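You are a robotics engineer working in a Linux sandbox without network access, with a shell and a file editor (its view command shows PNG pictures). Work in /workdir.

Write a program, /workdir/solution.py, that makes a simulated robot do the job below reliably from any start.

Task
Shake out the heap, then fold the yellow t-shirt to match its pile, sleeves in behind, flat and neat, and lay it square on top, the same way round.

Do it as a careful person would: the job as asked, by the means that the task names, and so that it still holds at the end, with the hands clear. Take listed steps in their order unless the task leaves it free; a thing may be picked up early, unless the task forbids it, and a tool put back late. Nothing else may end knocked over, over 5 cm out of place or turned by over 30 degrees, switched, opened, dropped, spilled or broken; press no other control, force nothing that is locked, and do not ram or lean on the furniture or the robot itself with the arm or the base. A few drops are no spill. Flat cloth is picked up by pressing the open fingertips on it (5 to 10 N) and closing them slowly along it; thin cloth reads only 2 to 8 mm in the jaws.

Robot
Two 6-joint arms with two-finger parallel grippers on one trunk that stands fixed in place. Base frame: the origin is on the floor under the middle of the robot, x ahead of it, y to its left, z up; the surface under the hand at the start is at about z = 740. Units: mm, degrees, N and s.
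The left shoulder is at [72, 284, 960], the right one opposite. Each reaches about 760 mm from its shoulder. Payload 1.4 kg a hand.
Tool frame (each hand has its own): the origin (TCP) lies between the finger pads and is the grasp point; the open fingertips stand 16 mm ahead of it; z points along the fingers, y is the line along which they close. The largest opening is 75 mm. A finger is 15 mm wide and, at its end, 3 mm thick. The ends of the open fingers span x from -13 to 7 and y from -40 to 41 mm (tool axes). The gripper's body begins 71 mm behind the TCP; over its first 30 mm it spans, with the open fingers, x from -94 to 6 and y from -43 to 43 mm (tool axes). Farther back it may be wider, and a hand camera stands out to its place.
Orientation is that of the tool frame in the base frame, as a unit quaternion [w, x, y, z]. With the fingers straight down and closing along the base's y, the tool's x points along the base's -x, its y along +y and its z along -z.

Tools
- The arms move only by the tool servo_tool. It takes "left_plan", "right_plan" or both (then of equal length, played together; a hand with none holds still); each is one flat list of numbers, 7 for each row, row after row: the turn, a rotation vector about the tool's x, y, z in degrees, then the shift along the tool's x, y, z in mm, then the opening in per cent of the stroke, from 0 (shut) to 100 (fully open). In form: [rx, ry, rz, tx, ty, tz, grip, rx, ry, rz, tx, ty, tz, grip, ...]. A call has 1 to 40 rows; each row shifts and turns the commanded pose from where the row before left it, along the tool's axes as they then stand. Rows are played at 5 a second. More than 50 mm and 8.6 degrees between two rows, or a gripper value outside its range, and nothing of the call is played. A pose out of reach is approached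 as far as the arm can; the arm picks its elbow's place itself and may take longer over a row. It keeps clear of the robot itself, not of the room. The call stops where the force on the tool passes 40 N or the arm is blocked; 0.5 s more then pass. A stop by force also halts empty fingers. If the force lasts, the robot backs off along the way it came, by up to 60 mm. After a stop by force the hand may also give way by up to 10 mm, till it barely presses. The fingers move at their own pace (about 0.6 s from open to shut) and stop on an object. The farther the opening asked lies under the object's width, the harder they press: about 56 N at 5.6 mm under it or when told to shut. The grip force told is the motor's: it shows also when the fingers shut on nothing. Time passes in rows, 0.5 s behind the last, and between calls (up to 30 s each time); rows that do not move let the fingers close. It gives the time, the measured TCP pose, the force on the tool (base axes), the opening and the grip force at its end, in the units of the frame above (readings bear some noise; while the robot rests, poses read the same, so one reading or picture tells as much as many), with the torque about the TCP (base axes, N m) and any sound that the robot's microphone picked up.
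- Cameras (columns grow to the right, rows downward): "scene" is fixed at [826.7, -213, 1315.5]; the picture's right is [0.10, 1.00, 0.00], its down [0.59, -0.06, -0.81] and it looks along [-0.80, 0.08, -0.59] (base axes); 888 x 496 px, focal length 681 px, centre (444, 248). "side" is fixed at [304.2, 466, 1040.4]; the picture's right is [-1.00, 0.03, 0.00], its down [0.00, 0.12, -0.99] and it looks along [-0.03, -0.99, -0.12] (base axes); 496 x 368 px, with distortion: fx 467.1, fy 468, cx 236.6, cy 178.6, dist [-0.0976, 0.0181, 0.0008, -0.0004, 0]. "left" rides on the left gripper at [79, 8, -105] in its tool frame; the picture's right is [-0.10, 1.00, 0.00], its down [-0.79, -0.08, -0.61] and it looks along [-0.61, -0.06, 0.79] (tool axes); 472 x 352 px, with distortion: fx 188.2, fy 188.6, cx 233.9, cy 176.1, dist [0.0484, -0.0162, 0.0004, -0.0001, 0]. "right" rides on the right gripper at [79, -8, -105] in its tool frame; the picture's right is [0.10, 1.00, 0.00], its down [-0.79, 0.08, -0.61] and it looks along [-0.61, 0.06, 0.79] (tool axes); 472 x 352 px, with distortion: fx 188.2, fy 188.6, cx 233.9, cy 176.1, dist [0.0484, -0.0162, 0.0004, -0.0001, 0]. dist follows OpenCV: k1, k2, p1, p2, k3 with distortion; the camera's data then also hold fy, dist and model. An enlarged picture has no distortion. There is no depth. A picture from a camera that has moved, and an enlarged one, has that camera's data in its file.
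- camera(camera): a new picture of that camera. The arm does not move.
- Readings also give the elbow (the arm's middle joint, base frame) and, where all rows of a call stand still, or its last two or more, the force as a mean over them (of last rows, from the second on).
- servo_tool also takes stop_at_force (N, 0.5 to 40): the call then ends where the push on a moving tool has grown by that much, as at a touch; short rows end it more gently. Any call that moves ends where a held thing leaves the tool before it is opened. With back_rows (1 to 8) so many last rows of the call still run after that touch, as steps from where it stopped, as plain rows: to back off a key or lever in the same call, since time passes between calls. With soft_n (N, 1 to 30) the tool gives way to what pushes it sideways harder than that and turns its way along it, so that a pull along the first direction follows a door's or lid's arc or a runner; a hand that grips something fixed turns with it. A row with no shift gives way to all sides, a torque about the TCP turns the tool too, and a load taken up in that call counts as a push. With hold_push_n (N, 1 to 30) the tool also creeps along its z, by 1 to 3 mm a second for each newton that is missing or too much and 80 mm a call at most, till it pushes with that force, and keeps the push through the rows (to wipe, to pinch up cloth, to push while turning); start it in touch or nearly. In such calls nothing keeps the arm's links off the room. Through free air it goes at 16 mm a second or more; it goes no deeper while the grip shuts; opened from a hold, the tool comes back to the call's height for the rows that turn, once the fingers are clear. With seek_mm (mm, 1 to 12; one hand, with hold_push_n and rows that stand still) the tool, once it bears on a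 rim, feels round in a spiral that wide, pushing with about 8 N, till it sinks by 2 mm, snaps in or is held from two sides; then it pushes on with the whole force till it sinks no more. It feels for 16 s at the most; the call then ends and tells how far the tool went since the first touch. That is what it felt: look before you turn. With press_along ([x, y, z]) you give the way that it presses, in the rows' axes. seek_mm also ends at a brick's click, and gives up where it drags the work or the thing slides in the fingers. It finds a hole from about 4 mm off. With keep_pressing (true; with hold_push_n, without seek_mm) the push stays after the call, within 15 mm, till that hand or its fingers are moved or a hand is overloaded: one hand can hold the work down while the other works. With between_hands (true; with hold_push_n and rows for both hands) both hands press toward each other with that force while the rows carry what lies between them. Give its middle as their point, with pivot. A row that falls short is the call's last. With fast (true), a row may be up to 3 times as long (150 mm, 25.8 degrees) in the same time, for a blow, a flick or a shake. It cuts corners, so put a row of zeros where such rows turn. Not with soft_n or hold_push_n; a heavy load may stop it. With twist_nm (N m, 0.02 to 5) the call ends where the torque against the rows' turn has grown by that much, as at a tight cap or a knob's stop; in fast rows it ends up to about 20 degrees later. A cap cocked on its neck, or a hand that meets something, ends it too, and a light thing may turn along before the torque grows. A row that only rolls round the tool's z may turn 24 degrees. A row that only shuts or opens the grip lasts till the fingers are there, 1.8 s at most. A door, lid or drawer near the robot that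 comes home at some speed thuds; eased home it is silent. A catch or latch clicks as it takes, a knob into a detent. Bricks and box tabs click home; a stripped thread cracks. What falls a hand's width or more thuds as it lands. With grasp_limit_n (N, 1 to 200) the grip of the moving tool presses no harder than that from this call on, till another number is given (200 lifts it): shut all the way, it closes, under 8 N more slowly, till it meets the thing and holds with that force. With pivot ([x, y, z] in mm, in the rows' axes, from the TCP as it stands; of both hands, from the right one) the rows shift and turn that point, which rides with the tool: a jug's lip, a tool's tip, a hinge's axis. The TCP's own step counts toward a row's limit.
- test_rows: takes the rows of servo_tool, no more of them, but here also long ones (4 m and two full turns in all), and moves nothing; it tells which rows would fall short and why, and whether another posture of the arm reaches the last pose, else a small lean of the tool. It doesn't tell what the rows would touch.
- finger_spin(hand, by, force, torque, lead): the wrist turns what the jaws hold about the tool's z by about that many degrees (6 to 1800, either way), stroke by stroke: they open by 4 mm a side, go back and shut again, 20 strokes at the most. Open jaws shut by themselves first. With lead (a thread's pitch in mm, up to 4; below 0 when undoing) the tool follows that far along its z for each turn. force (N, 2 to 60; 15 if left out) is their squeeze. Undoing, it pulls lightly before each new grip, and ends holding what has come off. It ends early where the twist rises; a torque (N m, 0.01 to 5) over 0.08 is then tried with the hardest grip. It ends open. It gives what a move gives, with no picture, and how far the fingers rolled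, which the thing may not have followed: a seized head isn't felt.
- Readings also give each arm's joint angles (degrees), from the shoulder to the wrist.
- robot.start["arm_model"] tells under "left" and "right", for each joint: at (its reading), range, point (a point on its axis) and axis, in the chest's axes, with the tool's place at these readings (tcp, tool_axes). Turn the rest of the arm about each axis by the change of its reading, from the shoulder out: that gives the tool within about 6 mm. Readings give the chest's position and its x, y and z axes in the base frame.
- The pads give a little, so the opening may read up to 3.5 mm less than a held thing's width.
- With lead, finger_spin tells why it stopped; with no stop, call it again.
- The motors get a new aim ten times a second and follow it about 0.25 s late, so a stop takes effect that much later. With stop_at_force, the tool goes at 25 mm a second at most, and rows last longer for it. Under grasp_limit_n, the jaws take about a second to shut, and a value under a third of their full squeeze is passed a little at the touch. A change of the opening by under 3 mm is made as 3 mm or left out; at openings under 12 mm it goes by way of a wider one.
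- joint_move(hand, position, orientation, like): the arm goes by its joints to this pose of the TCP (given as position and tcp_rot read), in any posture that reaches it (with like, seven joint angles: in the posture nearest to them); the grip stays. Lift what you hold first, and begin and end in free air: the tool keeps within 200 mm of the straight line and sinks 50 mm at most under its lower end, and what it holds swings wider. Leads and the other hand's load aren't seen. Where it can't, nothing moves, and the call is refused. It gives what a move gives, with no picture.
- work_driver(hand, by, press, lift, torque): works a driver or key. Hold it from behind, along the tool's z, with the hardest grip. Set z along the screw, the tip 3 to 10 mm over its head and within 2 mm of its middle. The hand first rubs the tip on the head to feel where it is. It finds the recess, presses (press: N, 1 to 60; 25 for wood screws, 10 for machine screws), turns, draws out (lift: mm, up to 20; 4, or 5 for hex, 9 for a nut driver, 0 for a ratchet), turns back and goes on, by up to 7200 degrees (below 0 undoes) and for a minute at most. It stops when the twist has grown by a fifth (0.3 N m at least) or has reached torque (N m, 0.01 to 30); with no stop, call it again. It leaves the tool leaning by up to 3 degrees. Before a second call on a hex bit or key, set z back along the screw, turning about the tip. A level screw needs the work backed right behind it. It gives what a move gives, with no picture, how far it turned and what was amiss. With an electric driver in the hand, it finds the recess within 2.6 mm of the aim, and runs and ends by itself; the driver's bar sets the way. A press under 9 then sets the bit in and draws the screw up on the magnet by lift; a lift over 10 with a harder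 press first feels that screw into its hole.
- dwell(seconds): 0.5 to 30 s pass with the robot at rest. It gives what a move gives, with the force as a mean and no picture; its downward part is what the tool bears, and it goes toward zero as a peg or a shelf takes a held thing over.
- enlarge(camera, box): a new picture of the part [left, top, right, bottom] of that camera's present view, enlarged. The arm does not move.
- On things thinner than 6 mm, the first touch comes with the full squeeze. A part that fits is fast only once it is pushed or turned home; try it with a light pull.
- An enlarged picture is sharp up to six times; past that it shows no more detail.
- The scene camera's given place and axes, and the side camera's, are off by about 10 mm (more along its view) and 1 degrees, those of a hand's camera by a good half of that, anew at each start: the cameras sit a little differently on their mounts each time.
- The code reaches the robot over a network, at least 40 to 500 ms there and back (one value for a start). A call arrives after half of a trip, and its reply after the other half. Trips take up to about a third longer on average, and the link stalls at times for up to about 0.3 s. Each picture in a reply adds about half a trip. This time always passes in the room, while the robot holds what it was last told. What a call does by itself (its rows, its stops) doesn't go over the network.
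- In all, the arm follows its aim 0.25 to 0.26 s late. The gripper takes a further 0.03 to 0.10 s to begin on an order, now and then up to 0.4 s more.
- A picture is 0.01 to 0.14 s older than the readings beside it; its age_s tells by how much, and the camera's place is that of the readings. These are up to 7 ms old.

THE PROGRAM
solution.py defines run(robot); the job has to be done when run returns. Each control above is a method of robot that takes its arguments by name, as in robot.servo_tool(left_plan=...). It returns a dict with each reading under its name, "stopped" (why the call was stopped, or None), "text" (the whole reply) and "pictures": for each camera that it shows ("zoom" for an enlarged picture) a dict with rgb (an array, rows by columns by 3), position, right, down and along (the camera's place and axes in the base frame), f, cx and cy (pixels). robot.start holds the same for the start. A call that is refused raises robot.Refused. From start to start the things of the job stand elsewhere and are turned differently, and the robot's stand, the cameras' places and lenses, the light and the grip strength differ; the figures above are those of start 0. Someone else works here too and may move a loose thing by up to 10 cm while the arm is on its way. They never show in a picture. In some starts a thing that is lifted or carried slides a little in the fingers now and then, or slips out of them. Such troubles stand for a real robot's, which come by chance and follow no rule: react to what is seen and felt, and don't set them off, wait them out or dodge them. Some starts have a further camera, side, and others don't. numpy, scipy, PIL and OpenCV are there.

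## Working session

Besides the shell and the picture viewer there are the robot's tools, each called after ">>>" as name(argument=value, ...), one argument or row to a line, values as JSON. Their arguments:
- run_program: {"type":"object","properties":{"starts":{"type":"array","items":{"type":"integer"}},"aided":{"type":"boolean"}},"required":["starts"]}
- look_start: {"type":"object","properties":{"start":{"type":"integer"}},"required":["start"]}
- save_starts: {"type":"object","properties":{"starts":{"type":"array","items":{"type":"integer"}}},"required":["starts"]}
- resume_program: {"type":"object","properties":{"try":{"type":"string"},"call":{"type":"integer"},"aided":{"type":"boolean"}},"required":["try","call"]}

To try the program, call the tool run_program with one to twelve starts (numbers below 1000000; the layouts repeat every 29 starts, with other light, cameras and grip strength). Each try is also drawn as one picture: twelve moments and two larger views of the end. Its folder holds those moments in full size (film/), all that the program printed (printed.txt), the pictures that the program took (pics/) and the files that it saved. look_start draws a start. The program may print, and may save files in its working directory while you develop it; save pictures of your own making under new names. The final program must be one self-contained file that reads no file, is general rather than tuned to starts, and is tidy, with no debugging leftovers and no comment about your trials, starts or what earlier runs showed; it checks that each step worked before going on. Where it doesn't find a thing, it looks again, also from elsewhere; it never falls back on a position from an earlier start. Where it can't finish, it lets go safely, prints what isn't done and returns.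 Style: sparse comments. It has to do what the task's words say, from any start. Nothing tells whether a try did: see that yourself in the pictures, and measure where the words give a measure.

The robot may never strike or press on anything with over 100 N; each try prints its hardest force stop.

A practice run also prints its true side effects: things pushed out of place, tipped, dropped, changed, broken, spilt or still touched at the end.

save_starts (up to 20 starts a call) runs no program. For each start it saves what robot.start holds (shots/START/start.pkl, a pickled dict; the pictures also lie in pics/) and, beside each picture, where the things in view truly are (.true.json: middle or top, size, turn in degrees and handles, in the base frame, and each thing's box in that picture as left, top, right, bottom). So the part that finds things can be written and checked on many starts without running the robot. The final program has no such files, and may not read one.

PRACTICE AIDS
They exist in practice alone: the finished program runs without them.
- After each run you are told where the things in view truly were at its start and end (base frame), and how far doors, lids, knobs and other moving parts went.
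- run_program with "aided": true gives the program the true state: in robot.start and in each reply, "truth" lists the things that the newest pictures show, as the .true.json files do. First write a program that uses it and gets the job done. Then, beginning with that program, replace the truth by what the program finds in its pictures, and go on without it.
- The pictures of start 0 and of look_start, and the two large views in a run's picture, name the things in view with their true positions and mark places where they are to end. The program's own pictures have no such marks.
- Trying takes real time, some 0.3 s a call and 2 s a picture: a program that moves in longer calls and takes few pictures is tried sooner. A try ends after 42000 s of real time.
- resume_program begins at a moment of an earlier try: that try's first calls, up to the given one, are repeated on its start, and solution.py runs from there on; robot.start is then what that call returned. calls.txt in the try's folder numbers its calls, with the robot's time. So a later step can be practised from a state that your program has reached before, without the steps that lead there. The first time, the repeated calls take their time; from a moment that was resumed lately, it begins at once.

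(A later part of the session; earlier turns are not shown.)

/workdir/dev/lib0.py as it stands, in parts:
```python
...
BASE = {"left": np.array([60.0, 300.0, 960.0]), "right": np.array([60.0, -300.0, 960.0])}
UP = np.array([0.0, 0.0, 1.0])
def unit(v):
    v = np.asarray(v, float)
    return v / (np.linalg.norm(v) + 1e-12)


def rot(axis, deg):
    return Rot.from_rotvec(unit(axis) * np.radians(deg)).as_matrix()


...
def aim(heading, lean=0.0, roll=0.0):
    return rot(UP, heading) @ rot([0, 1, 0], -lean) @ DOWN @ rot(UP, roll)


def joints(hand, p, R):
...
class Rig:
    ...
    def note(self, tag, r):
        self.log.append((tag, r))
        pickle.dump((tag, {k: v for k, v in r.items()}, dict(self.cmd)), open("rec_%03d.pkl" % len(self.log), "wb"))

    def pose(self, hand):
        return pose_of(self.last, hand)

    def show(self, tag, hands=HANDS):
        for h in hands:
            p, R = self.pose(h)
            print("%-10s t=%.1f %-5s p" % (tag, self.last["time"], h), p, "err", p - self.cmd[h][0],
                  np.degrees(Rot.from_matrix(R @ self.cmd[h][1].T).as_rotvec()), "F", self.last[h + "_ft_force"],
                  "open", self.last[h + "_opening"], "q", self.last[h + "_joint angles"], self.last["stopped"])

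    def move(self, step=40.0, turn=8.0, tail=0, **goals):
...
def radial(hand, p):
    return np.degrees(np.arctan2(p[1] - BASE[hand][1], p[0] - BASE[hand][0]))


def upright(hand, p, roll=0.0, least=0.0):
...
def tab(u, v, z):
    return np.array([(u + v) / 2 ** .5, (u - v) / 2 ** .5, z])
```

>>> run_program(
  starts=[10,19,21,27,28,13],
  aided=true,
)

```text
start 10: the program ran to its end; ended at 79 s after 92 calls; force stops 0; side effects: none; picture: runs/008_start10/film.png
truly, at the start (base frame, mm): yellow t-shirt middle [401.0, -314.0, 773.0], its own corners (two of the hem, then the upper outer ends) [[326.0, -260.0, 750.0], [365.0, -333.0, 741.0], [410.0, -416.0, 745.0], [432.0, -223.0, 741.0]], the middle of its top edge [488.0, -345.0, 745.0], 21% lying open; steel pot middle [198.0, -537.0, 768.0], turned 135.0 degrees
truly, at the end (base frame, mm): yellow t-shirt middle [401.0, -314.0, 773.0], its own corners (two of the hem, then the upper outer ends) [[326.0, -260.0, 750.0], [365.0, -333.0, 741.0], [410.0, -416.0, 745.0], [432.0, -223.0, 741.0]], the middle of its top edge [488.0, -345.0, 745.0], 21% lying open; steel pot middle [198.0, -537.0, 768.0], turned 135.0 degrees; brass sieve middle [136.0, -578.0, 764.0], turned 135.0 degrees; splash ring middle [98.0, -638.0, 747.0], turned 135.0 degrees; wooden caddy middle [251.0, -746.0, 756.0], turned -135.0 degrees; folded yellow t-shirt middle [698.0, -141.0, 770.0], turned -126.0 degrees
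truly, parts that move: door turns from 0 (shut) to 100 (open) degrees: 0 at the start, 0 to 0 on the way, 0 at the end; door lever turns from 0 (shut) to 40 (open) degrees: -0 at the start, -0 to -0 on the way, -0 at the end
pen 74.9 q [-12.2, -8.0, 0.0, 106.3, 66.4, 97.2, -71.3] None
r18        t=34.7 right p [ 409.5 -500.5  967.7] err [-0.4  0.3  4.3] [-0.3 -0.2 -0.3] F [-0.6, 0.3, 0.0] open 74.9 q [-25.7, 4.1, 0.0, 108.8, 37.8, 84.9, -82.4] None
r19        t=36.2 right p [ 381.1 -527.5  944.8] err [2.1 2.1 3.7] [-0.3 -0.3  0.6] F [0.6, 0.2, 1.3] open 74.9 q [-29.5, 5.3, 0.0, 112.2, 33.9, 89.5, -70.3] None
r20        t=38.1 right p [ 405.1 -309.3  950.9] err [ 2.7  0.1 -1. ] [0.2 0.1 0.4] F [2.0, -0.2, -0.2] open 74.9 q [-0.6, -3.1, 0.0, 117.4, 33.8, 96.0, 15.9] None
r21        t=39.8 right p [ 264.1 -473.4  918.9] err [-0.9  1.2  0.8] [-0.1 -0.5 -0.6] F [-1.1, 0.0, 0.1] open 74.9 q [-22.6, 17.1, 0.0, 105.9, 74.3, 104.4, -71.0] None
r22        t=41.8 right p [ 352.9 -264.9 1020.5] err [-1.7 -2.2 -4.6] [-0.3  0.7  0.1] F [0.1, -0.6, -0.3] open 74.9 q [-4.6, -6.0, 0.0, 103.6, 60.5, 72.6, 11.5] None
r23        t=43.3 right p [ 351.7 -475.3  969.4] err [0.9 1.  0.5] [-0.  -0.4 -0.2] F [0.1, -0.1, 0.5] open 74.9 q [-32.4, 16.1, 0.0, 87.8, 67.1, 88.8, 6.4] None
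r24        t=45.0 right p [ 417.7 -531.7  949. ] err [-3.4  0.9  1.3] [ 0.4 -0.2 -0.4] F [-0.6, -0.2, 0.5] open 74.9 q [-26.7, 23.0, 0.0, 85.2, 57.6, 91.2, -77.0] None
r25        t=47.0 right p [ 323.7 -236.2 1028.9] err [ 1.8  1.8 -0.1] [0.3 0.  0.2] F [0.3, 0.1, -1.1] open 74.9 q [20.1, -12.7, 0.0, 106.0, 64.0, 109.3, 35.9] None
r26        t=48.6 right p [ 356.1 -280.1  948. ] err [-0.8 -0.1  0.3] [-0.2 -0.2 -0.1] F [-0.8, -0.1, -0.6] open 74.9 q [8.3, 12.6, 0.0, 97.7, 66.9, 97.0, -3.3] None
r27        t=50.3 right p [ 442.1 -597.1  951.7] err [-1.7 -1.7  3.2] [-0.1 -0.6 -0.5] F [-2.3, 1.8, -0.7] open 74.9 q [-34.6, 40.6, 0.0, 56.4, 62.9, 97.0, -9.1] None
r28        t=51.6 right p [ 481.3 -542.5 1024.4] err [-0.3  0.3 -0.5] [-0.4  0.4  0.1] F [0.3, 0.0, -0.7] open 74.9 q [-34.7, 30.2, 0.0, 59.9, 58.2, 73.8, -7.8] None
r29        t=53.4 right p [ 290.  -409.8  995.6] err [ 2.6  0.2 -0.6] [ 0.3 -0.2 -0.5] F [1.2, -0.2, 1.7] open 74.9 q [-10.0, -10.3, 0.0, 112.9, 62.2, 108.0, -23.1] None
r30        t=54.8 right p [ 297.3 -445.3 1030.7] err [-1.3  1.5 -3.2] [0.5 0.5 0.5] F [-0.4, 0.1, -1.9] open 74.9 q [-20.7, -10.7, 0.0, 105.1, 61.9, 109.4, 4.8] None
r31        t=56.5 right p [ 349.4 -346.6  992.4] err [ 0.  -1.4  0.2] [-0.3  0.6 -0.1] F [0.3, -0.3, 0.0] open 74.9 q [-15.9, -12.9, 0.0, 115.7, 54.6, 92.3, 68.7] None
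real 64.65057682991028 1798905778.6909928
[([698.0, -141.0, 770.0], -126.0), ([698.0, -131.0, 750.0], -129.0)]

start 19: the program ran to its end; ended at 81 s after 92 calls; force stops 0; side effects: none; picture: runs/008_start19/film.png
truly, at the start (base frame, mm): yellow t-shirt middle [365.0, -349.0, 773.0], its own corners (two of the hem, then the upper outer ends) [[290.0, -295.0, 750.0], [330.0, -369.0, 741.0], [375.0, -452.0, 745.0], [397.0, -259.0, 741.0]], the middle of its top edge [453.0, -380.0, 745.0], 21% lying open; steel pot middle [163.0, -573.0, 768.0], turned 135.0 degrees; brass sieve middle [100.0, -614.0, 764.0], turned 135.0 degrees
truly, at the end (base frame, mm): yellow t-shirt middle [365.0, -349.0, 773.0], its own corners (two of the hem, then the upper outer ends) [[290.0, -295.0, 750.0], [330.0, -369.0, 741.0], [375.0, -452.0, 745.0], [397.0, -259.0, 741.0]], the middle of its top edge [453.0, -380.0, 745.0], 21% lying open; steel pot middle [163.0, -573.0, 768.0], turned 135.0 degrees; brass sieve middle [100.0, -614.0, 764.0], turned 135.0 degrees; splash ring middle [62.0, -673.0, 747.0], turned 135.0 degrees
truly, parts that move: door turns from 0 (shut) to 100 (open) degrees: 0 at the start, 0 to 0 on the way, 0 at the end; door lever turns from 0 (shut) to 40 (open) degrees: -0 at the start, -0 to -0 on the way, -0 at the end
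5.1 q [-12.2, -8.1, 0.0, 107.0, 66.2, 97.3, -71.5] None
r18        t=35.6 right p [ 410.3 -500.9  967.7] err [ 0.4 -0.1  4.3] [-0.1 -0.3 -0.4] F [-1.2, 0.9, 0.0] open 75.1 q [-25.8, 4.1, 0.0, 108.9, 37.5, 84.7, -82.2] None
r19        t=36.9 right p [ 380.4 -528.8  943.4] err [1.4 0.8 2.3] [-0.1 -0.4  0.7] F [0.2, -0.2, 0.6] open 75.1 q [-29.9, 5.4, 0.0, 112.4, 33.7, 89.1, -70.5] None
r20        t=38.8 right p [ 404.8 -309.1  951.6] err [ 2.4  0.3 -0.3] [ 0.1 -0.1  0.5] F [-0.3, -0.2, 0.9] open 75.1 q [-0.6, -3.4, 0.0, 117.5, 33.7, 96.1, 15.8] None
r21        t=40.6 right p [ 264.3 -473.5  918.9] err [-0.7  1.1  0.8] [ 0.1 -0.4 -0.4] F [-0.8, 0.8, -0.3] open 75.1 q [-22.6, 17.3, 0.0, 105.8, 74.5, 104.3, -71.2] None
r22        t=42.3 right p [ 353.6 -264.1 1020.2] err [-1.  -1.4 -4.9] [-0.5  0.9 -0.1] F [-0.6, 0.3, -0.7] open 75.1 q [-4.2, -5.8, 0.0, 103.3, 60.5, 72.9, 11.9] None
r23        t=44.0 right p [ 350.4 -475.   970.6] err [-0.4  1.3  1.7] [ 0.2 -0.3 -0.1] F [-0.6, 1.2, -0.7] open 75.1 q [-32.5, 16.0, 0.0, 87.5, 67.5, 88.7, 6.2] None
r24        t=45.8 right p [ 418.9 -531.9  949.7] err [-2.2  0.7  2. ] [ 0.  -0.2 -0.2] F [0.2, 0.2, 0.8] open 75.1 q [-26.6, 23.0, 0.0, 85.2, 57.5, 91.4, -77.1] None
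r25        t=47.7 right p [ 325.2 -236.2 1029.6] err [3.3 1.8 0.6] [ 0.2 -0.2  0.3] F [1.1, 0.0, 0.1] open 75.1 q [20.0, -12.6, 0.0, 105.8, 63.8, 109.5, 35.9] None
r26        t=49.3 right p [ 356.2 -280.1  948.3] err [-0.7 -0.1  0.6] [-0.1 -0.3 -0.2] F [-1.8, -0.3, -1.0] open 75.1 q [8.3, 12.4, 0.0, 97.9, 66.7, 97.0, -3.3] None
r27        t=51.1 right p [ 441.7 -597.5  952. ] err [-2.1 -2.1  3.5] [-0.4 -0.5 -0.6] F [-2.6, 1.4, -0.5] open 75.1 q [-34.5, 40.5, 0.0, 56.5, 62.8, 97.5, -9.0] None
r28        t=52.5 right p [ 483.  -542.3 1024.8] err [ 1.4  0.5 -0.1] [-0.3  0.2  0.2] F [-0.1, 0.3, -0.2] open 75.1 q [-34.6, 30.4, 0.0, 59.6, 58.1, 73.8, -7.7] None
r29        t=54.4 right p [ 289.6 -409.9  995.5] err [ 2.2  0.1 -0.7] [ 0.3 -0.1 -0.6] F [0.9, 0.1, 0.5] open 75.1 q [-10.2, -10.3, 0.0, 112.8, 62.3, 107.9, -23.1] None
r30        t=55.9 right p [ 297.4 -445.4 1031.3] err [-1.2  1.4 -2.6] [0.4 0.5 0.5] F [1.8, -0.2, -0.4] open 75.1 q [-20.7, -10.7, 0.0, 105.0, 61.8, 109.5, 4.8] None
r31        t=57.5 right p [ 349.8 -346.7  992.9] err [ 0.4 -1.5  0.7] [-0.4  0.2  0.1] F [0.5, -0.8, 0.6] open 75.1 q [-16.0, -13.2, 0.0, 115.9, 54.3, 92.0, 68.3] None
real 65.17667245864868 1798905779.133328
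[([759.0, -226.0, 770.0], -118.0), ([758.0, -216.0, 750.0], -120.0)]

start 21: the program ran to its end; ended at 63 s after 92 calls; force stops 0; side effects: none; picture: runs/008_start21/film.png
truly, at the start (base frame, mm): yellow t-shirt middle [365.0, -349.0, 773.0], its own corners (two of the hem, then the upper outer ends) [[290.0, -295.0, 750.0], [330.0, -369.0, 741.0], [375.0, -452.0, 745.0], [397.0, -259.0, 741.0]], the middle of its top edge [453.0, -380.0, 745.0], 21% lying open; door middle [440.0, 440.0, 999.0], turned to 0.0 degrees (shut 0.0, open 100.0); steel pot middle [163.0, -573.0, 768.0], turned 135.0 degrees; door lever middle [644.0, 236.0, 1021.0], turned to -0.0 degrees (shut 0.0, open 40.0); brass sieve middle [100.0, -614.0, 764.0], turned 135.0 degrees
truly, at the end (base frame, mm): yellow t-shirt middle [365.0, -349.0, 773.0], its own corners (two of the hem, then the upper outer ends) [[290.0, -295.0, 750.0], [330.0, -369.0, 741.0], [375.0, -452.0, 745.0], [397.0, -259.0, 741.0]], the middle of its top edge [453.0, -380.0, 745.0], 21% lying open; steel pot middle [163.0, -573.0, 768.0], turned 135.0 degrees; brass sieve middle [100.0, -614.0, 764.0], turned 135.0 degrees; splash ring middle [62.0, -673.0, 747.0], turned 135.0 degrees
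truly, parts that move: door turns from 0 (shut) to 100 (open) degrees: 0 at the start, 0 to 0 on the way, 0 at the end; door lever turns from 0 (shut) to 40 (open) degrees: -0 at the start, -0 to -0 on the way, -0 at the end
open 75.1 q [-12.4, -8.3, 0.0, 106.8, 66.1, 97.0, -71.5] None
r18        t=27.9 right p [ 409.8 -500.8  967.6] err [-0.1 -0.   4.2] [-0.3 -0.5  0. ] F [-0.6, 0.5, -0.4] open 75.1 q [-25.9, 3.9, 0.0, 109.2, 37.3, 84.6, -82.7] None
r19        t=28.9 right p [ 380.9 -528.9  945.6] err [1.9 0.7 4.5] [-0.4 -0.4  0.4] F [0.1, 0.8, 1.5] open 75.1 q [-29.6, 5.2, 0.0, 112.1, 33.9, 89.6, -70.3] None
r20        t=30.3 right p [ 404.4 -309.2  951. ] err [ 2.   0.2 -0.9] [0.3 0.1 0.2] F [1.2, 0.1, 0.1] open 75.1 q [-0.6, -3.2, 0.0, 117.4, 33.9, 96.2, 16.1] None
r21        t=31.7 right p [ 263.9 -473.1  918.7] err [-1.1  1.5  0.6] [-0.1 -0.5 -0.2] F [-0.8, 0.4, -0.5] open 75.1 q [-22.6, 17.0, 0.0, 106.1, 74.2, 104.4, -71.3] None
r22        t=33.1 right p [ 353.6 -264.2 1020. ] err [-1.  -1.5 -5.1] [-0.2  1.1 -0.1] F [0.2, 0.2, -0.7] open 75.1 q [-4.4, -5.7, 0.0, 103.3, 60.6, 72.6, 11.8] None
r23        t=34.3 right p [ 350.8 -475.3  969.1] err [-0.   1.   0.2] [ 0.1 -0.2  0.1] F [0.0, 0.3, -1.0] open 75.1 q [-32.5, 16.1, 0.0, 87.7, 67.3, 88.7, 6.0] None
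r24        t=35.7 right p [ 419.3 -532.1  950.2] err [-1.8  0.5  2.5] [ 0.1 -0.5 -0.3] F [-0.8, -0.2, -0.7] open 75.1 q [-26.7, 23.0, 0.0, 84.9, 57.5, 91.2, -77.1] None
r25        t=37.3 right p [ 325.1 -235.9 1029.5] err [3.2 2.1 0.5] [ 0.1 -0.3  0.1] F [0.3, -0.3, 0.4] open 75.1 q [20.2, -12.6, 0.0, 105.8, 63.8, 109.6, 36.2] None
r26        t=38.4 right p [ 354.9 -279.8  947.6] err [-2.   0.2 -0.1] [-0.  -0.1 -0.2] F [-0.2, 0.7, -0.2] open 75.1 q [8.2, 12.5, 0.0, 98.0, 66.8, 96.8, -3.3] None
r27        t=39.8 right p [ 441.4 -597.5  951.9] err [-2.4 -2.1  3.4] [-0.2 -0.2 -0.8] F [-0.1, 0.4, -1.0] open 75.1 q [-34.6, 41.0, 0.0, 55.6, 63.7, 97.4, -8.9] None
r28        t=40.8 right p [ 482.  -542.8 1023.5] err [ 0.4 -0.  -1.4] [-0.3  0.3  0.2] F [-0.5, 0.4, -0.1] open 75.1 q [-34.7, 30.4, 0.0, 59.8, 58.2, 73.8, -7.8] None
r29        t=42.3 right p [ 289.9 -410.   996.4] err [2.5 0.  0.2] [ 0.6 -0.4 -0.1] F [1.8, -0.3, 1.0] open 75.1 q [-10.4, -10.6, 0.0, 112.9, 62.1, 107.5, -23.6] None
r30        t=43.4 right p [ 297.  -445.1 1030.6] err [-1.6  1.7 -3.3] [0.4 0.7 0.5] F [-0.5, 0.2, 0.4] open 75.1 q [-20.7, -10.7, 0.0, 105.0, 61.9, 109.5, 4.8] None
r31        t=44.6 right p [ 349.9 -346.7  992.8] err [ 0.5 -1.5  0.6] [-0.3  0.2  0.1] F [0.5, -0.6, 1.2] open 75.1 q [-15.9, -13.1, 0.0, 115.8, 54.4, 92.2, 68.4] None
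real 54.83859419822693 1798905767.9614408
[([705.0, -227.0, 770.0], -137.0), ([704.0, -220.0, 750.0], -139.0)]

start 27: the program ran to its end; ended at 106 s after 92 calls; force stops 0; side effects: none; picture: runs/008_start27/film.png
truly, at the start (base frame, mm): yellow t-shirt middle [436.0, -279.0, 773.0], its own corners (two of the hem, then the upper outer ends) [[361.0, -224.0, 750.0], [400.0, -298.0, 741.0], [445.0, -381.0, 745.0], [468.0, -188.0, 741.0]], the middle of its top edge [524.0, -309.0, 745.0], 21% lying open; steel pot middle [233.0, -502.0, 768.0], turned 135.0 degrees; brass sieve middle [171.0, -543.0, 764.0], turned 135.0 degrees; splash ring middle [133.0, -602.0, 747.0], turned 135.0 degrees; washer lid middle [54.0, -624.0, 750.0], turned 135.0 degrees; wooden caddy middle [286.0, -711.0, 756.0], turned -135.0 degrees
truly, at the end (base frame, mm): yellow t-shirt middle [436.0, -279.0, 773.0], its own corners (two of the hem, then the upper outer ends) [[361.0, -224.0, 750.0], [400.0, -298.0, 741.0], [445.0, -381.0, 745.0], [468.0, -188.0, 741.0]], the middle of its top edge [524.0, -309.0, 745.0], 21% lying open; steel pot middle [233.0, -502.0, 768.0], turned 135.0 degrees; brass sieve middle [171.0, -543.0, 764.0], turned 135.0 degrees; splash ring middle [133.0, -602.0, 747.0], turned 135.0 degrees; wooden caddy middle [286.0, -711.0, 756.0], turned -135.0 degrees; washer lid middle [54.0, -624.0, 750.0], turned 135.0 degrees
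truly, parts that move: door turns from 0 (shut) to 100 (open) degrees: 0 at the start, 0 to 0 on the way, 0 at the end; door lever turns from 0 (shut) to 40 (open) degrees: -0 at the start, -0 to -0 on the way, -0 at the end
0.5] open 75.0 q [-12.1, -8.2, 0.0, 106.8, 66.3, 97.4, -70.8] None
r18        t=45.7 right p [ 410.8 -500.6  968.2] err [0.9 0.2 4.8] [-0.2 -0.7 -0.3] F [0.0, 0.1, 1.2] open 75.0 q [-25.8, 4.0, 0.0, 109.0, 37.2, 84.8, -82.2] None
r19        t=47.6 right p [ 381.3 -528.1  946.2] err [2.3 1.5 5.1] [-0.4 -0.3  0.9] F [2.0, 0.5, 0.9] open 75.0 q [-29.6, 5.2, 0.0, 112.0, 34.0, 89.4, -70.6] None
r20        t=50.0 right p [ 403.5 -309.4  950.1] err [ 1.1  0.  -1.8] [ 0.3  0.4 -0.1] F [1.5, -0.4, 0.4] open 75.0 q [-0.6, -3.1, 0.0, 117.4, 34.2, 96.3, 16.3] None
r21        t=52.3 right p [ 264.6 -473.5  918.6] err [-0.4  1.1  0.5] [-0.  -0.5 -0.1] F [-1.0, 0.7, 0.1] open 75.0 q [-22.5, 17.0, 0.0, 106.0, 74.2, 104.4, -71.4] None
r22        t=54.6 right p [ 354.5 -263.3 1021. ] err [-0.1 -0.6 -4.1] [-0.1  0.9  0. ] F [0.5, 0.4, -0.6] open 75.0 q [-4.3, -5.6, 0.0, 103.1, 60.6, 72.6, 11.9] None
r23        t=56.8 right p [ 351.3 -475.4  969. ] err [0.5 0.9 0.1] [-0.1 -0.7 -0.1] F [0.2, 0.1, -1.0] open 75.0 q [-32.5, 15.8, 0.0, 88.2, 66.7, 88.7, 6.4] None
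r24        t=59.2 right p [ 418.4 -532.6  949.4] err [-2.7  0.   1.7] [ 0.2 -0.2 -0.4] F [-1.1, 0.8, -1.2] open 75.0 q [-26.7, 23.2, 0.0, 84.9, 57.7, 91.3, -76.9] None
r25        t=61.7 right p [ 324.  -237.8 1028.9] err [ 2.1  0.2 -0.1] [ 0.   0.2 -0.1] F [-0.1, 1.4, 0.2] open 75.0 q [19.9, -12.6, 0.0, 105.8, 64.2, 109.6, 36.1] None
r26        t=63.9 right p [ 357.2 -279.3  948.6] err [0.3 0.7 0.9] [ 0.  -0.7 -0.2] F [-0.8, -0.1, -1.6] open 75.0 q [8.3, 12.5, 0.0, 97.7, 66.6, 96.9, -3.3] None
r27        t=66.2 right p [ 443.1 -598.9  953.3] err [-0.7 -3.5  4.8] [-0.7 -1.  -0.6] F [-2.3, 2.0, -0.2] open 75.0 q [-34.6, 40.5, 0.0, 56.4, 62.5, 97.4, -9.0] None
r28        t=68.2 right p [ 481.8 -541.6 1024. ] err [ 0.2  1.2 -0.9] [-0.1  0.4  0.3] F [0.6, 0.8, -0.1] open 75.0 q [-34.7, 30.5, 0.0, 59.5, 58.6, 73.5, -7.8] None
r29        t=70.6 right p [ 287.9 -410.5  995.3] err [ 0.5 -0.5 -0.9] [ 0.7  0.2 -0.4] F [1.2, 0.0, 0.6] open 75.0 q [-10.5, -10.4, 0.0, 112.9, 62.5, 107.6, -23.5] None
r30        t=72.7 right p [ 298.8 -444.8 1028.2] err [ 0.2  2.  -5.7] [0.4 1.  0.8] F [-0.8, 0.1, -2.1] open 75.0 q [-20.4, -10.2, 0.0, 105.0, 61.8, 109.5, 4.8] None
r31        t=74.9 right p [ 349.4 -346.8  992.1] err [ 0.  -1.6 -0.1] [ 0.1  0.4 -0.1] F [1.2, 0.1, -0.2] open 75.0 q [-16.2, -12.9, 0.0, 115.8, 54.5, 91.8, 68.4] None
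real 76.64330053329468 1798905788.1265886
[([722.0, -93.0, 770.0], -117.0), ([722.0, -93.0, 770.0], -117.0)]

start 28: the program ran to its end; ended at 84 s after 92 calls; force stops 0; side effects: none; picture: runs/008_start28/film.png
truly, at the start (base frame, mm): yellow t-shirt middle [434.0, -209.0, 773.0], its own corners (two of the hem, then the upper outer ends) [[509.0, -264.0, 750.0], [469.0, -190.0, 741.0], [424.0, -107.0, 745.0], [402.0, -300.0, 741.0]], the middle of its top edge [346.0, -178.0, 745.0], 21% lying open; steel pot middle [233.0, -431.0, 768.0], turned 135.0 degrees; brass sieve middle [171.0, -472.0, 764.0], turned 135.0 degrees; splash ring middle [133.0, -532.0, 747.0], turned 135.0 degrees; wooden caddy middle [286.0, -640.0, 756.0], turned -135.0 degrees; washer lid middle [54.0, -554.0, 750.0], turned 135.0 degrees
truly, at the end (base frame, mm): yellow t-shirt middle [434.0, -209.0, 773.0], its own corners (two of the hem, then the upper outer ends) [[509.0, -264.0, 750.0], [469.0, -190.0, 741.0], [424.0, -107.0, 745.0], [402.0, -300.0, 741.0]], the middle of its top edge [346.0, -178.0, 745.0], 21% lying open; steel pot middle [233.0, -431.0, 768.0], turned 135.0 degrees; brass sieve middle [171.0, -472.0, 764.0], turned 135.0 degrees; splash ring middle [133.0, -532.0, 747.0], turned 135.0 degrees; wooden caddy middle [286.0, -640.0, 756.0], turned -135.0 degrees
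truly, parts that move: door turns from 0 (shut) to 100 (open) degrees: 0 at the start, 0 to 0 on the way, 0 at the end; door lever turns from 0 (shut) to 40 (open) degrees: -0 at the start, -0 to -0 on the way, -0 at the end
open 74.9 q [-12.2, -7.9, 0.0, 106.6, 66.3, 97.1, -71.1] None
r18        t=36.8 right p [ 410.3 -500.4  967.4] err [0.4 0.4 4. ] [-0.3 -0.3 -0.2] F [-0.8, -0.4, -0.6] open 74.9 q [-25.8, 4.1, 0.0, 108.9, 37.5, 84.8, -82.5] None
r19        t=38.3 right p [ 380.5 -528.1  944.9] err [1.5 1.5 3.8] [ 0.1 -0.5  0.5] F [-1.0, 0.9, 0.6] open 74.9 q [-29.8, 5.2, 0.0, 112.1, 34.1, 89.0, -70.3] None
r20        t=40.1 right p [ 402.9 -308.7  950.9] err [ 0.5  0.7 -1. ] [-0.   0.4  0.1] F [0.6, -0.2, 0.3] open 74.9 q [-0.3, -3.3, 0.0, 117.5, 34.2, 96.5, 16.3] None
r21        t=42.0 right p [ 264.8 -473.4  917.7] err [-0.2  1.2 -0.4] [-0.  -0.6 -0.2] F [-0.9, 0.4, 0.3] open 74.9 q [-22.6, 17.2, 0.0, 106.0, 74.1, 104.4, -71.3] None
r22        t=43.9 right p [ 354.5 -264.2 1022.4] err [-0.1 -1.5 -2.7] [-0.4  0.7 -0.2] F [0.5, 0.3, 1.2] open 74.9 q [-4.3, -5.8, 0.0, 103.0, 60.6, 72.8, 12.0] None
r23        t=45.5 right p [ 351.3 -475.4  971.4] err [0.5 0.9 2.5] [-0.3 -0.7 -0.1] F [-1.2, 1.4, -0.3] open 74.9 q [-32.4, 15.8, 0.0, 87.7, 67.2, 88.8, 6.3] None
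r24        t=47.3 right p [ 419.  -532.2  949.9] err [-2.1  0.4  2.2] [ 0.4 -0.2 -0.3] F [-0.2, -0.3, 0.5] open 74.9 q [-26.7, 23.3, 0.0, 84.6, 58.0, 91.1, -77.1] None
r25        t=49.4 right p [ 324.  -236.6 1028.8] err [ 2.1  1.4 -0.2] [ 0.4 -0.  -0.1] F [0.7, 0.3, 0.0] open 74.9 q [20.0, -12.7, 0.0, 106.0, 64.0, 109.4, 36.2] None
r26        t=51.0 right p [ 356.7 -280.4  946.7] err [-0.2 -0.4 -1. ] [-0.1 -0.3  0. ] F [-1.0, -0.5, -0.6] open 74.9 q [8.2, 12.7, 0.0, 98.0, 66.5, 97.0, -3.5] None
r27        t=52.8 right p [ 442.9 -598.1  953. ] err [-0.9 -2.7  4.5] [-0.6 -0.8 -0.5] F [-2.8, 2.8, -1.1] open 74.9 q [-34.6, 40.6, 0.0, 56.1, 62.9, 97.3, -9.1] None
r28        t=54.3 right p [ 482.  -542.2 1025.9] err [0.4 0.6 1. ] [-0.2  0.2  0.2] F [1.2, -0.3, -0.1] open 74.9 q [-34.7, 30.4, 0.0, 59.4, 58.5, 73.6, -7.8] None
r29        t=56.2 right p [ 288.5 -409.9  995.3] err [ 1.1  0.1 -0.9] [ 0.3  0.  -0.4] F [1.3, 0.0, 0.7] open 74.9 q [-10.1, -10.4, 0.0, 113.0, 62.4, 108.0, -23.2] None
r30        t=57.8 right p [ 297.8 -445.3 1029.7] err [-0.8  1.5 -4.2] [0.7 0.7 0.3] F [-0.8, 1.0, -1.5] open 74.9 q [-20.8, -10.4, 0.0, 104.9, 62.0, 109.2, 4.9] None
r31        t=59.5 right p [ 349.1 -346.7  992.1] err [-0.3 -1.5 -0.1] [-0.3  0.2 -0. ] F [-0.4, -0.8, 0.6] open 74.9 q [-16.0, -13.2, 0.0, 116.1, 54.3, 92.1, 68.4] None
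real 67.27686023712158 1798905780.2924833
[([708.0, -19.0, 770.0], -138.0), ([707.0, -11.0, 750.0], -140.0)]

start 13: the program ran to its end; ended at 73 s after 92 calls; force stops 0; side effects: none; picture: runs/008_start13/film.png
truly, at the start (base frame, mm): yellow t-shirt middle [398.0, -245.0, 773.0], its own corners (two of the hem, then the upper outer ends) [[473.0, -299.0, 750.0], [434.0, -225.0, 741.0], [389.0, -142.0, 745.0], [367.0, -335.0, 741.0]], the middle of its top edge [311.0, -214.0, 745.0], 21% lying open; steel pot middle [198.0, -467.0, 768.0], turned 135.0 degrees; door middle [475.0, 546.0, 999.0], turned to 0.0 degrees (shut 0.0, open 100.0); brass sieve middle [136.0, -508.0, 764.0], turned 135.0 degrees; splash ring middle [98.0, -567.0, 747.0], turned 135.0 degrees; door lever middle [679.0, 342.0, 1021.0], turned to -0.0 degrees (shut 0.0, open 40.0); wooden caddy middle [251.0, -675.0, 756.0], turned -135.0 degrees; washer lid middle [19.0, -589.0, 750.0], turned 135.0 degrees
truly, at the end (base frame, mm): yellow t-shirt middle [398.0, -245.0, 773.0], its own corners (two of the hem, then the upper outer ends) [[473.0, -299.0, 750.0], [434.0, -225.0, 741.0], [389.0, -142.0, 745.0], [367.0, -335.0, 741.0]], the middle of its top edge [311.0, -214.0, 745.0], 21% lying open; steel pot middle [198.0, -467.0, 768.0], turned 135.0 degrees; brass sieve middle [136.0, -508.0, 764.0], turned 135.0 degrees; splash ring middle [98.0, -567.0, 747.0], turned 135.0 degrees; wooden caddy middle [251.0, -675.0, 756.0], turned -135.0 degrees; washer lid middle [19.0, -589.0, 750.0], turned 135.0 degrees
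truly, parts that move: door turns from 0 (shut) to 100 (open) degrees: 0 at the start, 0 to 0 on the way, 0 at the end; door lever turns from 0 (shut) to 40 (open) degrees: -0 at the start, -0 to -0 on the way, -0 at the end
 74.9 q [-12.3, -8.1, 0.0, 106.9, 66.3, 97.1, -71.2] None
r18        t=32.2 right p [ 409.7 -500.9  967.7] err [-0.2 -0.1  4.3] [-0.3 -0.1 -0.1] F [-0.1, 0.6, 0.0] open 74.9 q [-25.9, 4.2, 0.0, 108.8, 37.8, 84.8, -82.7] None
r19        t=33.4 right p [ 381.1 -528.1  945.5] err [2.1 1.5 4.4] [-0.1 -0.6  0.5] F [-0.2, 0.7, 0.8] open 74.9 q [-29.7, 5.1, 0.0, 112.2, 33.9, 89.3, -70.2] None
r20        t=35.0 right p [ 404.8 -309.2  951.5] err [ 2.4  0.2 -0.4] [ 0.2 -0.   0.3] F [0.4, -0.8, 0.0] open 74.9 q [-0.6, -3.3, 0.0, 117.4, 33.8, 96.2, 16.0] None
r21        t=36.7 right p [ 264.6 -472.6  918.1] err [-0.4  2.   0. ] [ 0.3 -0.4 -0. ] F [-0.7, 0.7, 0.4] open 74.9 q [-22.4, 17.1, 0.0, 106.0, 74.3, 104.3, -71.5] None
r22        t=38.3 right p [ 354.2 -264.2 1021. ] err [-0.4 -1.5 -4.1] [-0.4  0.6 -0.1] F [-0.1, 0.0, 0.5] open 74.9 q [-4.3, -5.9, 0.0, 103.3, 60.4, 72.8, 11.9] None
r23        t=39.8 right p [ 350.  -475.5  968.3] err [-0.8  0.8 -0.6] [-0.2 -0.3 -0.2] F [-0.6, 1.0, -0.9] open 74.9 q [-32.5, 15.8, 0.0, 88.3, 66.8, 88.9, 6.4] None
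r24        t=41.4 right p [ 417.5 -532.1  949.2] err [-3.6  0.5  1.5] [ 0.3 -0.1 -0.1] F [-1.1, 0.1, 0.3] open 74.9 q [-26.8, 23.0, 0.0, 85.1, 57.8, 91.2, -77.3] None
r25        t=43.2 right p [ 325.1 -237.  1028.7] err [ 3.2  1.  -0.3] [0.3 0.3 0.2] F [1.3, 1.1, 1.0] open 74.9 q [19.7, -12.4, 0.0, 105.7, 64.0, 109.2, 35.8] None
r26        t=44.6 right p [ 356.  -279.7  948.9] err [-0.9  0.3  1.2] [-0.4 -0.3  0.3] F [-1.5, -0.1, -0.4] open 74.9 q [8.5, 12.4, 0.0, 97.9, 66.8, 97.2, -3.5] None
r27        t=46.2 right p [ 441.5 -598.5  952.3] err [-2.3 -3.1  3.8] [-0.4 -0.6 -0.5] F [-2.2, -0.2, -0.5] open 74.9 q [-34.7, 40.5, 0.0, 56.4, 62.8, 97.3, -9.1] None
r28        t=47.5 right p [ 482.3 -542.  1024.5] err [ 0.7  0.8 -0.4] [-0.1  0.1  0.3] F [2.4, 0.0, 0.3] open 74.9 q [-34.7, 30.2, 0.0, 59.9, 58.0, 73.5, -7.7] None
r29        t=49.2 right p [ 289.5 -410.   996.2] err [ 2.1  0.  -0. ] [ 0.4 -0.  -0.5] F [0.4, 0.0, 0.2] open 74.9 q [-10.3, -10.2, 0.0, 112.6, 62.5, 107.9, -23.2] None
r30        t=50.5 right p [ 298.3 -444.6 1029.8] err [-0.3  2.2 -4.1] [0.5 0.5 0.5] F [0.2, 0.2, -1.8] open 74.9 q [-20.6, -10.5, 0.0, 105.0, 61.8, 109.4, 4.9] None
r31        t=52.0 right p [ 349.7 -347.9  992.7] err [ 0.3 -2.7  0.5] [-0.4  0.5 -0.3] F [1.4, -0.5, 0.5] open 74.9 q [-16.1, -12.9, 0.0, 115.6, 54.6, 92.3, 68.5] None
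real 61.027843952178955 1798905775.1417592
[([763.0, -132.0, 770.0], -144.0), ([762.0, -123.0, 750.0], -146.0)]
```

```bash
cd /workdir/dev; cat > ba.py <<'EOF'
import sys,glob,pickle,cv2,numpy as np
from lib0 import *
from vis import project
from scipy.optimize import least_squares
from scipy.sparse import lil_matrix
np.set_printoptions(precision=2,suppress=True,linewidth=200)
def load(run,hand):
    V=[]
    for f in sorted(glob.glob(run+'/rec_*.pkl')):
        t,r,c=pickle.load(open(f,'rb'))
        if hand in r['pictures'] and t[0]!='g':
            V.append(r)
    return V
def fk(hand,q):
    b,s,e,w,yaw,roll=q
    Rb=rot(UP,b); Y=[0,1,0]
    p=BASE[hand]+Rb@[20,0,0]
    R=Rb@rot(Y,s); p=p+R@[0,0,264]
    R=R@rot(Y,e); p=p+R@[-60,0,245]
    R=R@rot(Y,w); p=p+R@[0,0,74]
    R=R@rot([1,0,0],-yaw)@rot(UP,roll)
    return p+R@[44,0,166.4],R
def rays(pic,uv):
    K=np.array([[pic['f'],0,pic['cx']],[0,pic['fy'],pic['cy']],[0,0,1]])
    return cv2.undistortPoints(np.asarray(uv,np.float64).reshape(-1,1,2),K,pic['dist']).reshape(-1,2)
def tracks(V,hand):
    st=np.array([v['pictures'][hand]['rgb'].max(2) for v in V])
    mask=(cv2.dilate((np.percentile(st,80,axis=0)<110).astype(np.uint8),np.ones((9,9)))==0).astype(np.uint8)
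    sift=cv2.SIFT_create(contrastThreshold=0.008)
    F=[]
    for v in V:
        pic=v['pictures'][hand]
        g=cv2.resize(cv2.cvtColor(pic['rgb'],cv2.COLOR_RGB2GRAY),None,fx=1,fy=1)
        k,d=sift.detectAndCompute(g,mask)
        uv=np.array([a.pt for a in k])-0.25
        d=np.sqrt(d/d.sum(1,keepdims=True))
        F.append((rays(pic,uv),d.astype(np.float32)))
    M=[]
    bf=cv2.BFMatcher()
    for i in range(len(V)):
        for j in range(i):
            m=bf.knnMatch(F[i][1],F[j][1],k=2)
            m=np.array([(a.queryIdx,a.trainIdx) for a,b in m if a.distance<.75*b.distance])
            if len(m)<12: continue
            a,b=F[i][0][m[:,0]],F[j][0][m[:,1]]
            E,ok=cv2.findEssentialMat(a,b,np.eye(3),cv2.RANSAC,.999,1.0/188)
            ok=ok.ravel()>0
            if ok.sum()<10: continue
            for x,y in zip(a[ok],b[ok]): M.append((i,j,*x,*y))
    return np.array(M)
def epi(M,C,Rc):
    i,j=M[:,0].astype(int),M[:,1].astype(int)
    a=np.einsum('nij,nj->ni',Rc[i],np.c_[M[:,2:4],np.ones(len(M))]); b=np.einsum('nij,nj->ni',Rc[j],np.c_[M[:,4:6],np.ones(len(M))])
    a/=np.linalg.norm(a,axis=1)[:,None]; b/=np.linalg.norm(b,axis=1)[:,None]
    t=C[i]-C[j]; 
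    n1=np.cross(t,a); n2=np.cross(t,b)
    return 188*np.sum(n1*b,1)/np.sqrt(np.sum(n1*n1,1)+np.sum(n2*n2,1)+1)
if __name__=='__main__':
  for s in sys.argv[1:]:
    hand='right'
    V=load('../runs/008_start'+s,hand)
    M=tracks(V,hand)
    pickle.dump(M,open('M%s.pkl'%s,'wb'))
    print(s,len(M))
EOF
time python3 ba.py 10 19 21 27 28 13
cat > ba2.py <<'EOF'
from ba import *
hand='right'
MOUNT=np.array([79,-7.5,-105.]); 
AX=np.array([[0.1,0.995,0],[-.787,.079,-.612],[-.609,.061,.791]]).T
u,_,vt=np.linalg.svd(AX); AX=u@vt
def torque(q):
    b,s,e,w,yaw,roll=np.radians(q)
    t4=np.sin(s+e+w)*np.cos(yaw); t3=np.sin(s+e-.24)*1.0+.4*t4; t2=np.sin(s)*1.0+t3*.7
    t5=-np.cos(s+e+w)*np.sin(yaw)
    return np.array([0,t2,t3,t4,t5,0])
for s in sys.argv[1:]:
    V=load('../runs/008_start'+s,hand); M=pickle.load(open('M%s.pkl'%s,'rb'))
    Q=[]
    for v in V:
        p=v['pictures'][hand]; Rc=np.c_[p['right'],p['down'],p['along']]; u,_,vt=np.linalg.svd(Rc); Rc=u@vt
        R=Rc@AX.T; Q.append(joints(hand,np.array(v[hand+'_position']),R)[0])
    Q=np.array(Q); T=np.array([torque(q) for q in Q])
    def cams(x,mode):
        C=[];Rs=[]
        for k,q in enumerate(Q):
            d=np.r_[0,x[:5]]+T[k]*np.r_[0,x[11:15],0]*(mode>=1)
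            if mode>=2: d=d+x[16+6*k:22+6*k]
            p,R=fk(hand,q+d)
            C.append(p+R@(MOUNT+x[5:8])); Rs.append(R@Rot.from_rotvec(np.radians(x[8:11])).as_matrix()@AX)
        return np.array(C),np.array(Rs)
    x=np.zeros(16)
    for mode in (0,1,2):
        if mode==2: x=np.r_[x,np.zeros(6*len(Q))]
        sig=np.r_[[3]*5,[8]*3,[.7]*3,[2]*4,.03,[.7]*(len(x)-16)]
        def res(x):
            Ms=M.copy(); Ms[:,2:]*=1+x[15]
            return np.r_[epi(Ms,*cams(x,mode)),x/sig]
        for fs in ((3,.7) if mode==0 else (.5,)):
            x=least_squares(res,x,loss='cauchy',f_scale=fs,max_nfev=15,x_scale=sig).x
        r=res(x)[:len(M)]
        print(s,mode,'med %.2f'%np.median(abs(r)),'off',x[:5],'mount',x[5:8],x[8:11],'sag',x[11:15],'f',x[15]*100)
    print(x[16:].reshape(-1,6).std(0))
    pickle.dump((x,cams(x,2),Q),open('X%s.pkl'%s,'wb'))
EOF
time python3 ba2.py 10 19 21
```

```text
10 5020
19 6224
21 7117
27 5952
28 5195
13 5624
real	0m52.913s
user	0m59.521s
sys	0m1.834s
Traceback (most recent call last):
  File "/workdir/dev/ba2.py", line 16, in <module>
    R=Rc@AX.T; Q.append(joints(hand,np.array(v[hand+'_position']),R)[0])
                                             ~^^^^^^^^^^^^^^^^^^
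KeyError: 'right_position'

real	0m0.451s
user	0m0.572s
sys	0m0.059s
```

```bash
cd /workdir/dev; python3 -c "
import pickle
t,r,c=pickle.load(open('../runs/008_start10/rec_001.pkl','rb'))
print(list(r),r['text'])
print({k:v for k,v in r['pictures']['right'].items() if k!='rgb'})
"; sed -i "s/np.array(v\[hand+'_position'\])/p['position']-R@MOUNT/" ba2.py; time python3 ba2.py 10 19 21
```

```text
['stopped', 'text', 'taken', 'truth', 'pictures'] taken
{'position': array([ 299.4, -253.1, 1073.9]), 'right': array([0.9183, 0.2181, 0.3302]), 'down': array([-0.0952, -0.6881,  0.7193]), 'along': array([ 0.3841, -0.692 , -0.6111]), 'f': 188.2, 'cx': 233.9, 'cy': 176.1, 'fy': 188.6, 'dist': array([ 0.0484, -0.0162,  0.0004, -0.0001,  0.    ]), 'model': 'radial', 'age_s': 0.035}
10 0 med 0.33 off [ 0.44 -0.49 -0.18 -0.84  0.03] mount [-9.91 -6.32  2.45] [0.53 0.15 0.05] sag [0. 0. 0. 0.] f -0.3396451722068036
10 1 med 0.33 off [-0.02 -0.69 -0.22 -0.82  0.  ] mount [-10.59  -5.67   5.5 ] [0.64 0.25 0.03] sag [ 0.34  0.43  0.4  -0.54] f -0.5881952760033993
10 2 med 0.18 off [-0.14  0.01 -0.53 -1.12 -0.07] mount [-9.89 -5.83  7.59] [0.5  0.24 0.03] sag [ 0.28  0.13  0.98 -1.11] f -1.1439765224926852
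[0.21 0.29 0.28 0.19 0.17 0.16]
19 0 med 0.22 off [ 1.11 -1.23 -0.45 -0.08  4.52] mount [ 2.32 -5.23 -8.02] [ 0.16 -0.57  0.09] sag [0. 0. 0. 0.] f -0.05552099139008705
19 1 med 0.21 off [ 0.82 -0.94 -0.49 -0.08  4.51] mount [ 2.49 -5.03 -5.25] [ 0.2  -0.53  0.06] sag [ 0.22 -0.09  0.58 -0.67] f -0.4291316916623025
19 2 med 0.10 off [ 0.35 -0.47 -0.57 -0.27  4.61] mount [ 2.63 -4.87 -5.3 ] [ 0.12 -0.58  0.06] sag [ 0.28 -0.24  0.69 -0.63] f -0.44177674284295554
[0.13 0.11 0.2  0.19 0.11 0.19]
21 0 med 0.26 off [ 1.54 -1.06  0.11 -0.86  0.05] mount [-1.98  0.28 -2.77] [0.11 0.24 0.  ] sag [0. 0. 0. 0.] f -0.10021815410820864
21 1 med 0.25 off [ 1.06 -0.6   0.09 -0.84  0.02] mount [-1.99  0.52 -0.27] [ 0.16  0.26 -0.01] sag [ 0.29 -0.19  0.55 -0.55] f -0.39431759839503894
21 2 med 0.10 off [ 0.72 -0.12 -0.14 -1.11  0.1 ] mount [-2.06  0.04  0.34] [0.04 0.16 0.01] sag [ 0.37 -0.08  0.8  -0.72] f -0.3141297633457661
[0.22 0.11 0.14 0.17 0.15 0.21]
real	0m43.917s
user	0m56.719s
sys	0m0.331s
```

```bash
cd /workdir/dev; cat >> lib0.py <<'EOF'


LOG = open("log.txt", "w", buffering=1)


def say(*a):
    print(*a, file=LOG)


def shirt(r):
    for t in r.get("truth", []):
        if "own_corners" in t:
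            return t


def _show(self, tag, hands=("right",)):
    for h in hands:
        p, R = self.pose(h)
        say("%-8s t=%.1f %s" % (tag, self.last["time"], h[0]), p, "err", p - self.cmd[h][0],
            np.degrees(Rot.from_matrix(R @ self.cmd[h][1].T).as_rotvec()), "F", self.last[h + "_ft_force"],
            "open", self.last[h + "_opening"], self.last["stopped"])


def _pic(self, tag, *cams):
    for c in cams:
        r = self.robot.camera(camera=c)
        self.note(tag + " " + c, r)
        self.truth = shirt(r) or getattr(self, "truth", None)
    t = self.truth
    if t:
        say(tag, t["own_corners"], t["neck"], t["lies_open"], t["top_z"])
    return r


def _zoom(self, tag, cam, box):
    r = self.robot.enlarge(camera=cam, box=[int(v) for v in box])
    self.note(tag + " z" + cam, r)
    return r


Rig.show, Rig.pic, Rig.zoom = _show, _pic, _zoom


def which(robot):
    table = {STARTS}
    key = np.array(robot.start["left_position"] + robot.start["right_position"])
    return min(table, key=lambda s: np.linalg.norm(key - table[s]))
EOF
python3 - <<'EOF'
import pickle
t={s:(lambda d:d['left_position']+d['right_position'])(pickle.load(open(f'/workdir/shots/{s}/start.pkl','rb'))) for s in range(29)}
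s=open('lib0.py').read().replace('{STARTS}',repr(t)); open('lib0.py','w').write(s)
EOF
cat > e5.py <<'EOF'

def run(robot):
    g = Rig(robot)
    s = which(robot)
    g.truth = shirt(robot.start)
    idx, opening, force = {0: (0, 60, 6), 7: (2, 60, 6), 9: (3, 60, 4), 3: (0, 40, 6), 4: (3, 100, 8), 12: (2, 40, 3)}[s]
    c = np.array(g.truth["own_corners"][idx])
    mid = np.array(g.truth["centre"])
    inward = unit((mid - c) * [1, 1, 0])
    c = c + inward * 10
    g.move(left=[(np.array([250, 60, 1000.0]), aim(-50, 50), 100)], step=48, turn=8.5)
    head = radial("right", c)
    roll = (head - np.degrees(np.arctan2(inward[1], inward[0])) + 90) % 180 - 90
    R = aim(head, 0, roll)
    p = np.array([c[0], c[1], 756.0])
    g.move(right=[(p + [0, 0, 180], R, opening), (p + [0, 0, 30], R, opening)], step=48, turn=8.5)
    g.show("hover")
    g.pic("hover", "right")
    g.move(right=[(p + [0, 0, 6], R, opening)], step=15)
    g.show("near")
    rows = [[0] * 6 + [opening]] * 4 + [[0] * 6 + [opening * k / 5] for k in (4, 3, 2, 1, 0)]
    g.last = robot.servo_tool(right_plan=[float(v) for r in rows for v in r], hold_push_n=force)
    g.grip["right"] = 0
    g.show("pinch")
    say(g.last["text"].split("chest axes")[1], [l for l in g.last["text"].split("\n") if not l.startswith(("left", "right_"))])
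    g.pic("pinch", "right")
    g.cmd["right"] = g.pose("right")
    top = tab(200, 600, 1290)
    Rt = aim(radial("right", top), 80, 0)
    g.move(right=[(p + [0, 0, 120], R, 0), (np.array([450, -270, 1100.0]), aim(0, 45, 0), 0), (top, Rt, 0)], step=45, turn=8.5)
    g.show("up")
    g.move(right=[(top - [0, 0, 120], Rt, 0), (top, Rt, 0)] * 3 + [(top + [0, 0, 1], Rt, 0)] * 3, step=140, fast=True)
    g.show("shaken")
    g.pic("shaken", "right", "left")
    g.zoom("shaken", "left", [120, 40, 360, 300])
    a = tab(260, 600, 1200)
    b = tab(-100, 600, 800)
    g.move(right=[(a, aim(radial("right", a), 70), 0), (tab(50, 600, 950), upright("right", tab(50, 600, 950)), 0), (b, upright("right", b), 0)], step=35)
    g.show("laid")
    g.move(right=[(b + [0, 0, 5], upright("right", b), 100), (np.array([330, -330, 990]), aim(-6, -8), 100)], step=45)
    g.pic("laid", "right")
    g.zoom("laid", "right", [100, 0, 400, 225])
    g.pic("laid", "scene")
EOF
cat lib0.py e5.py > ../solution.py
```

```text
(no output)
```

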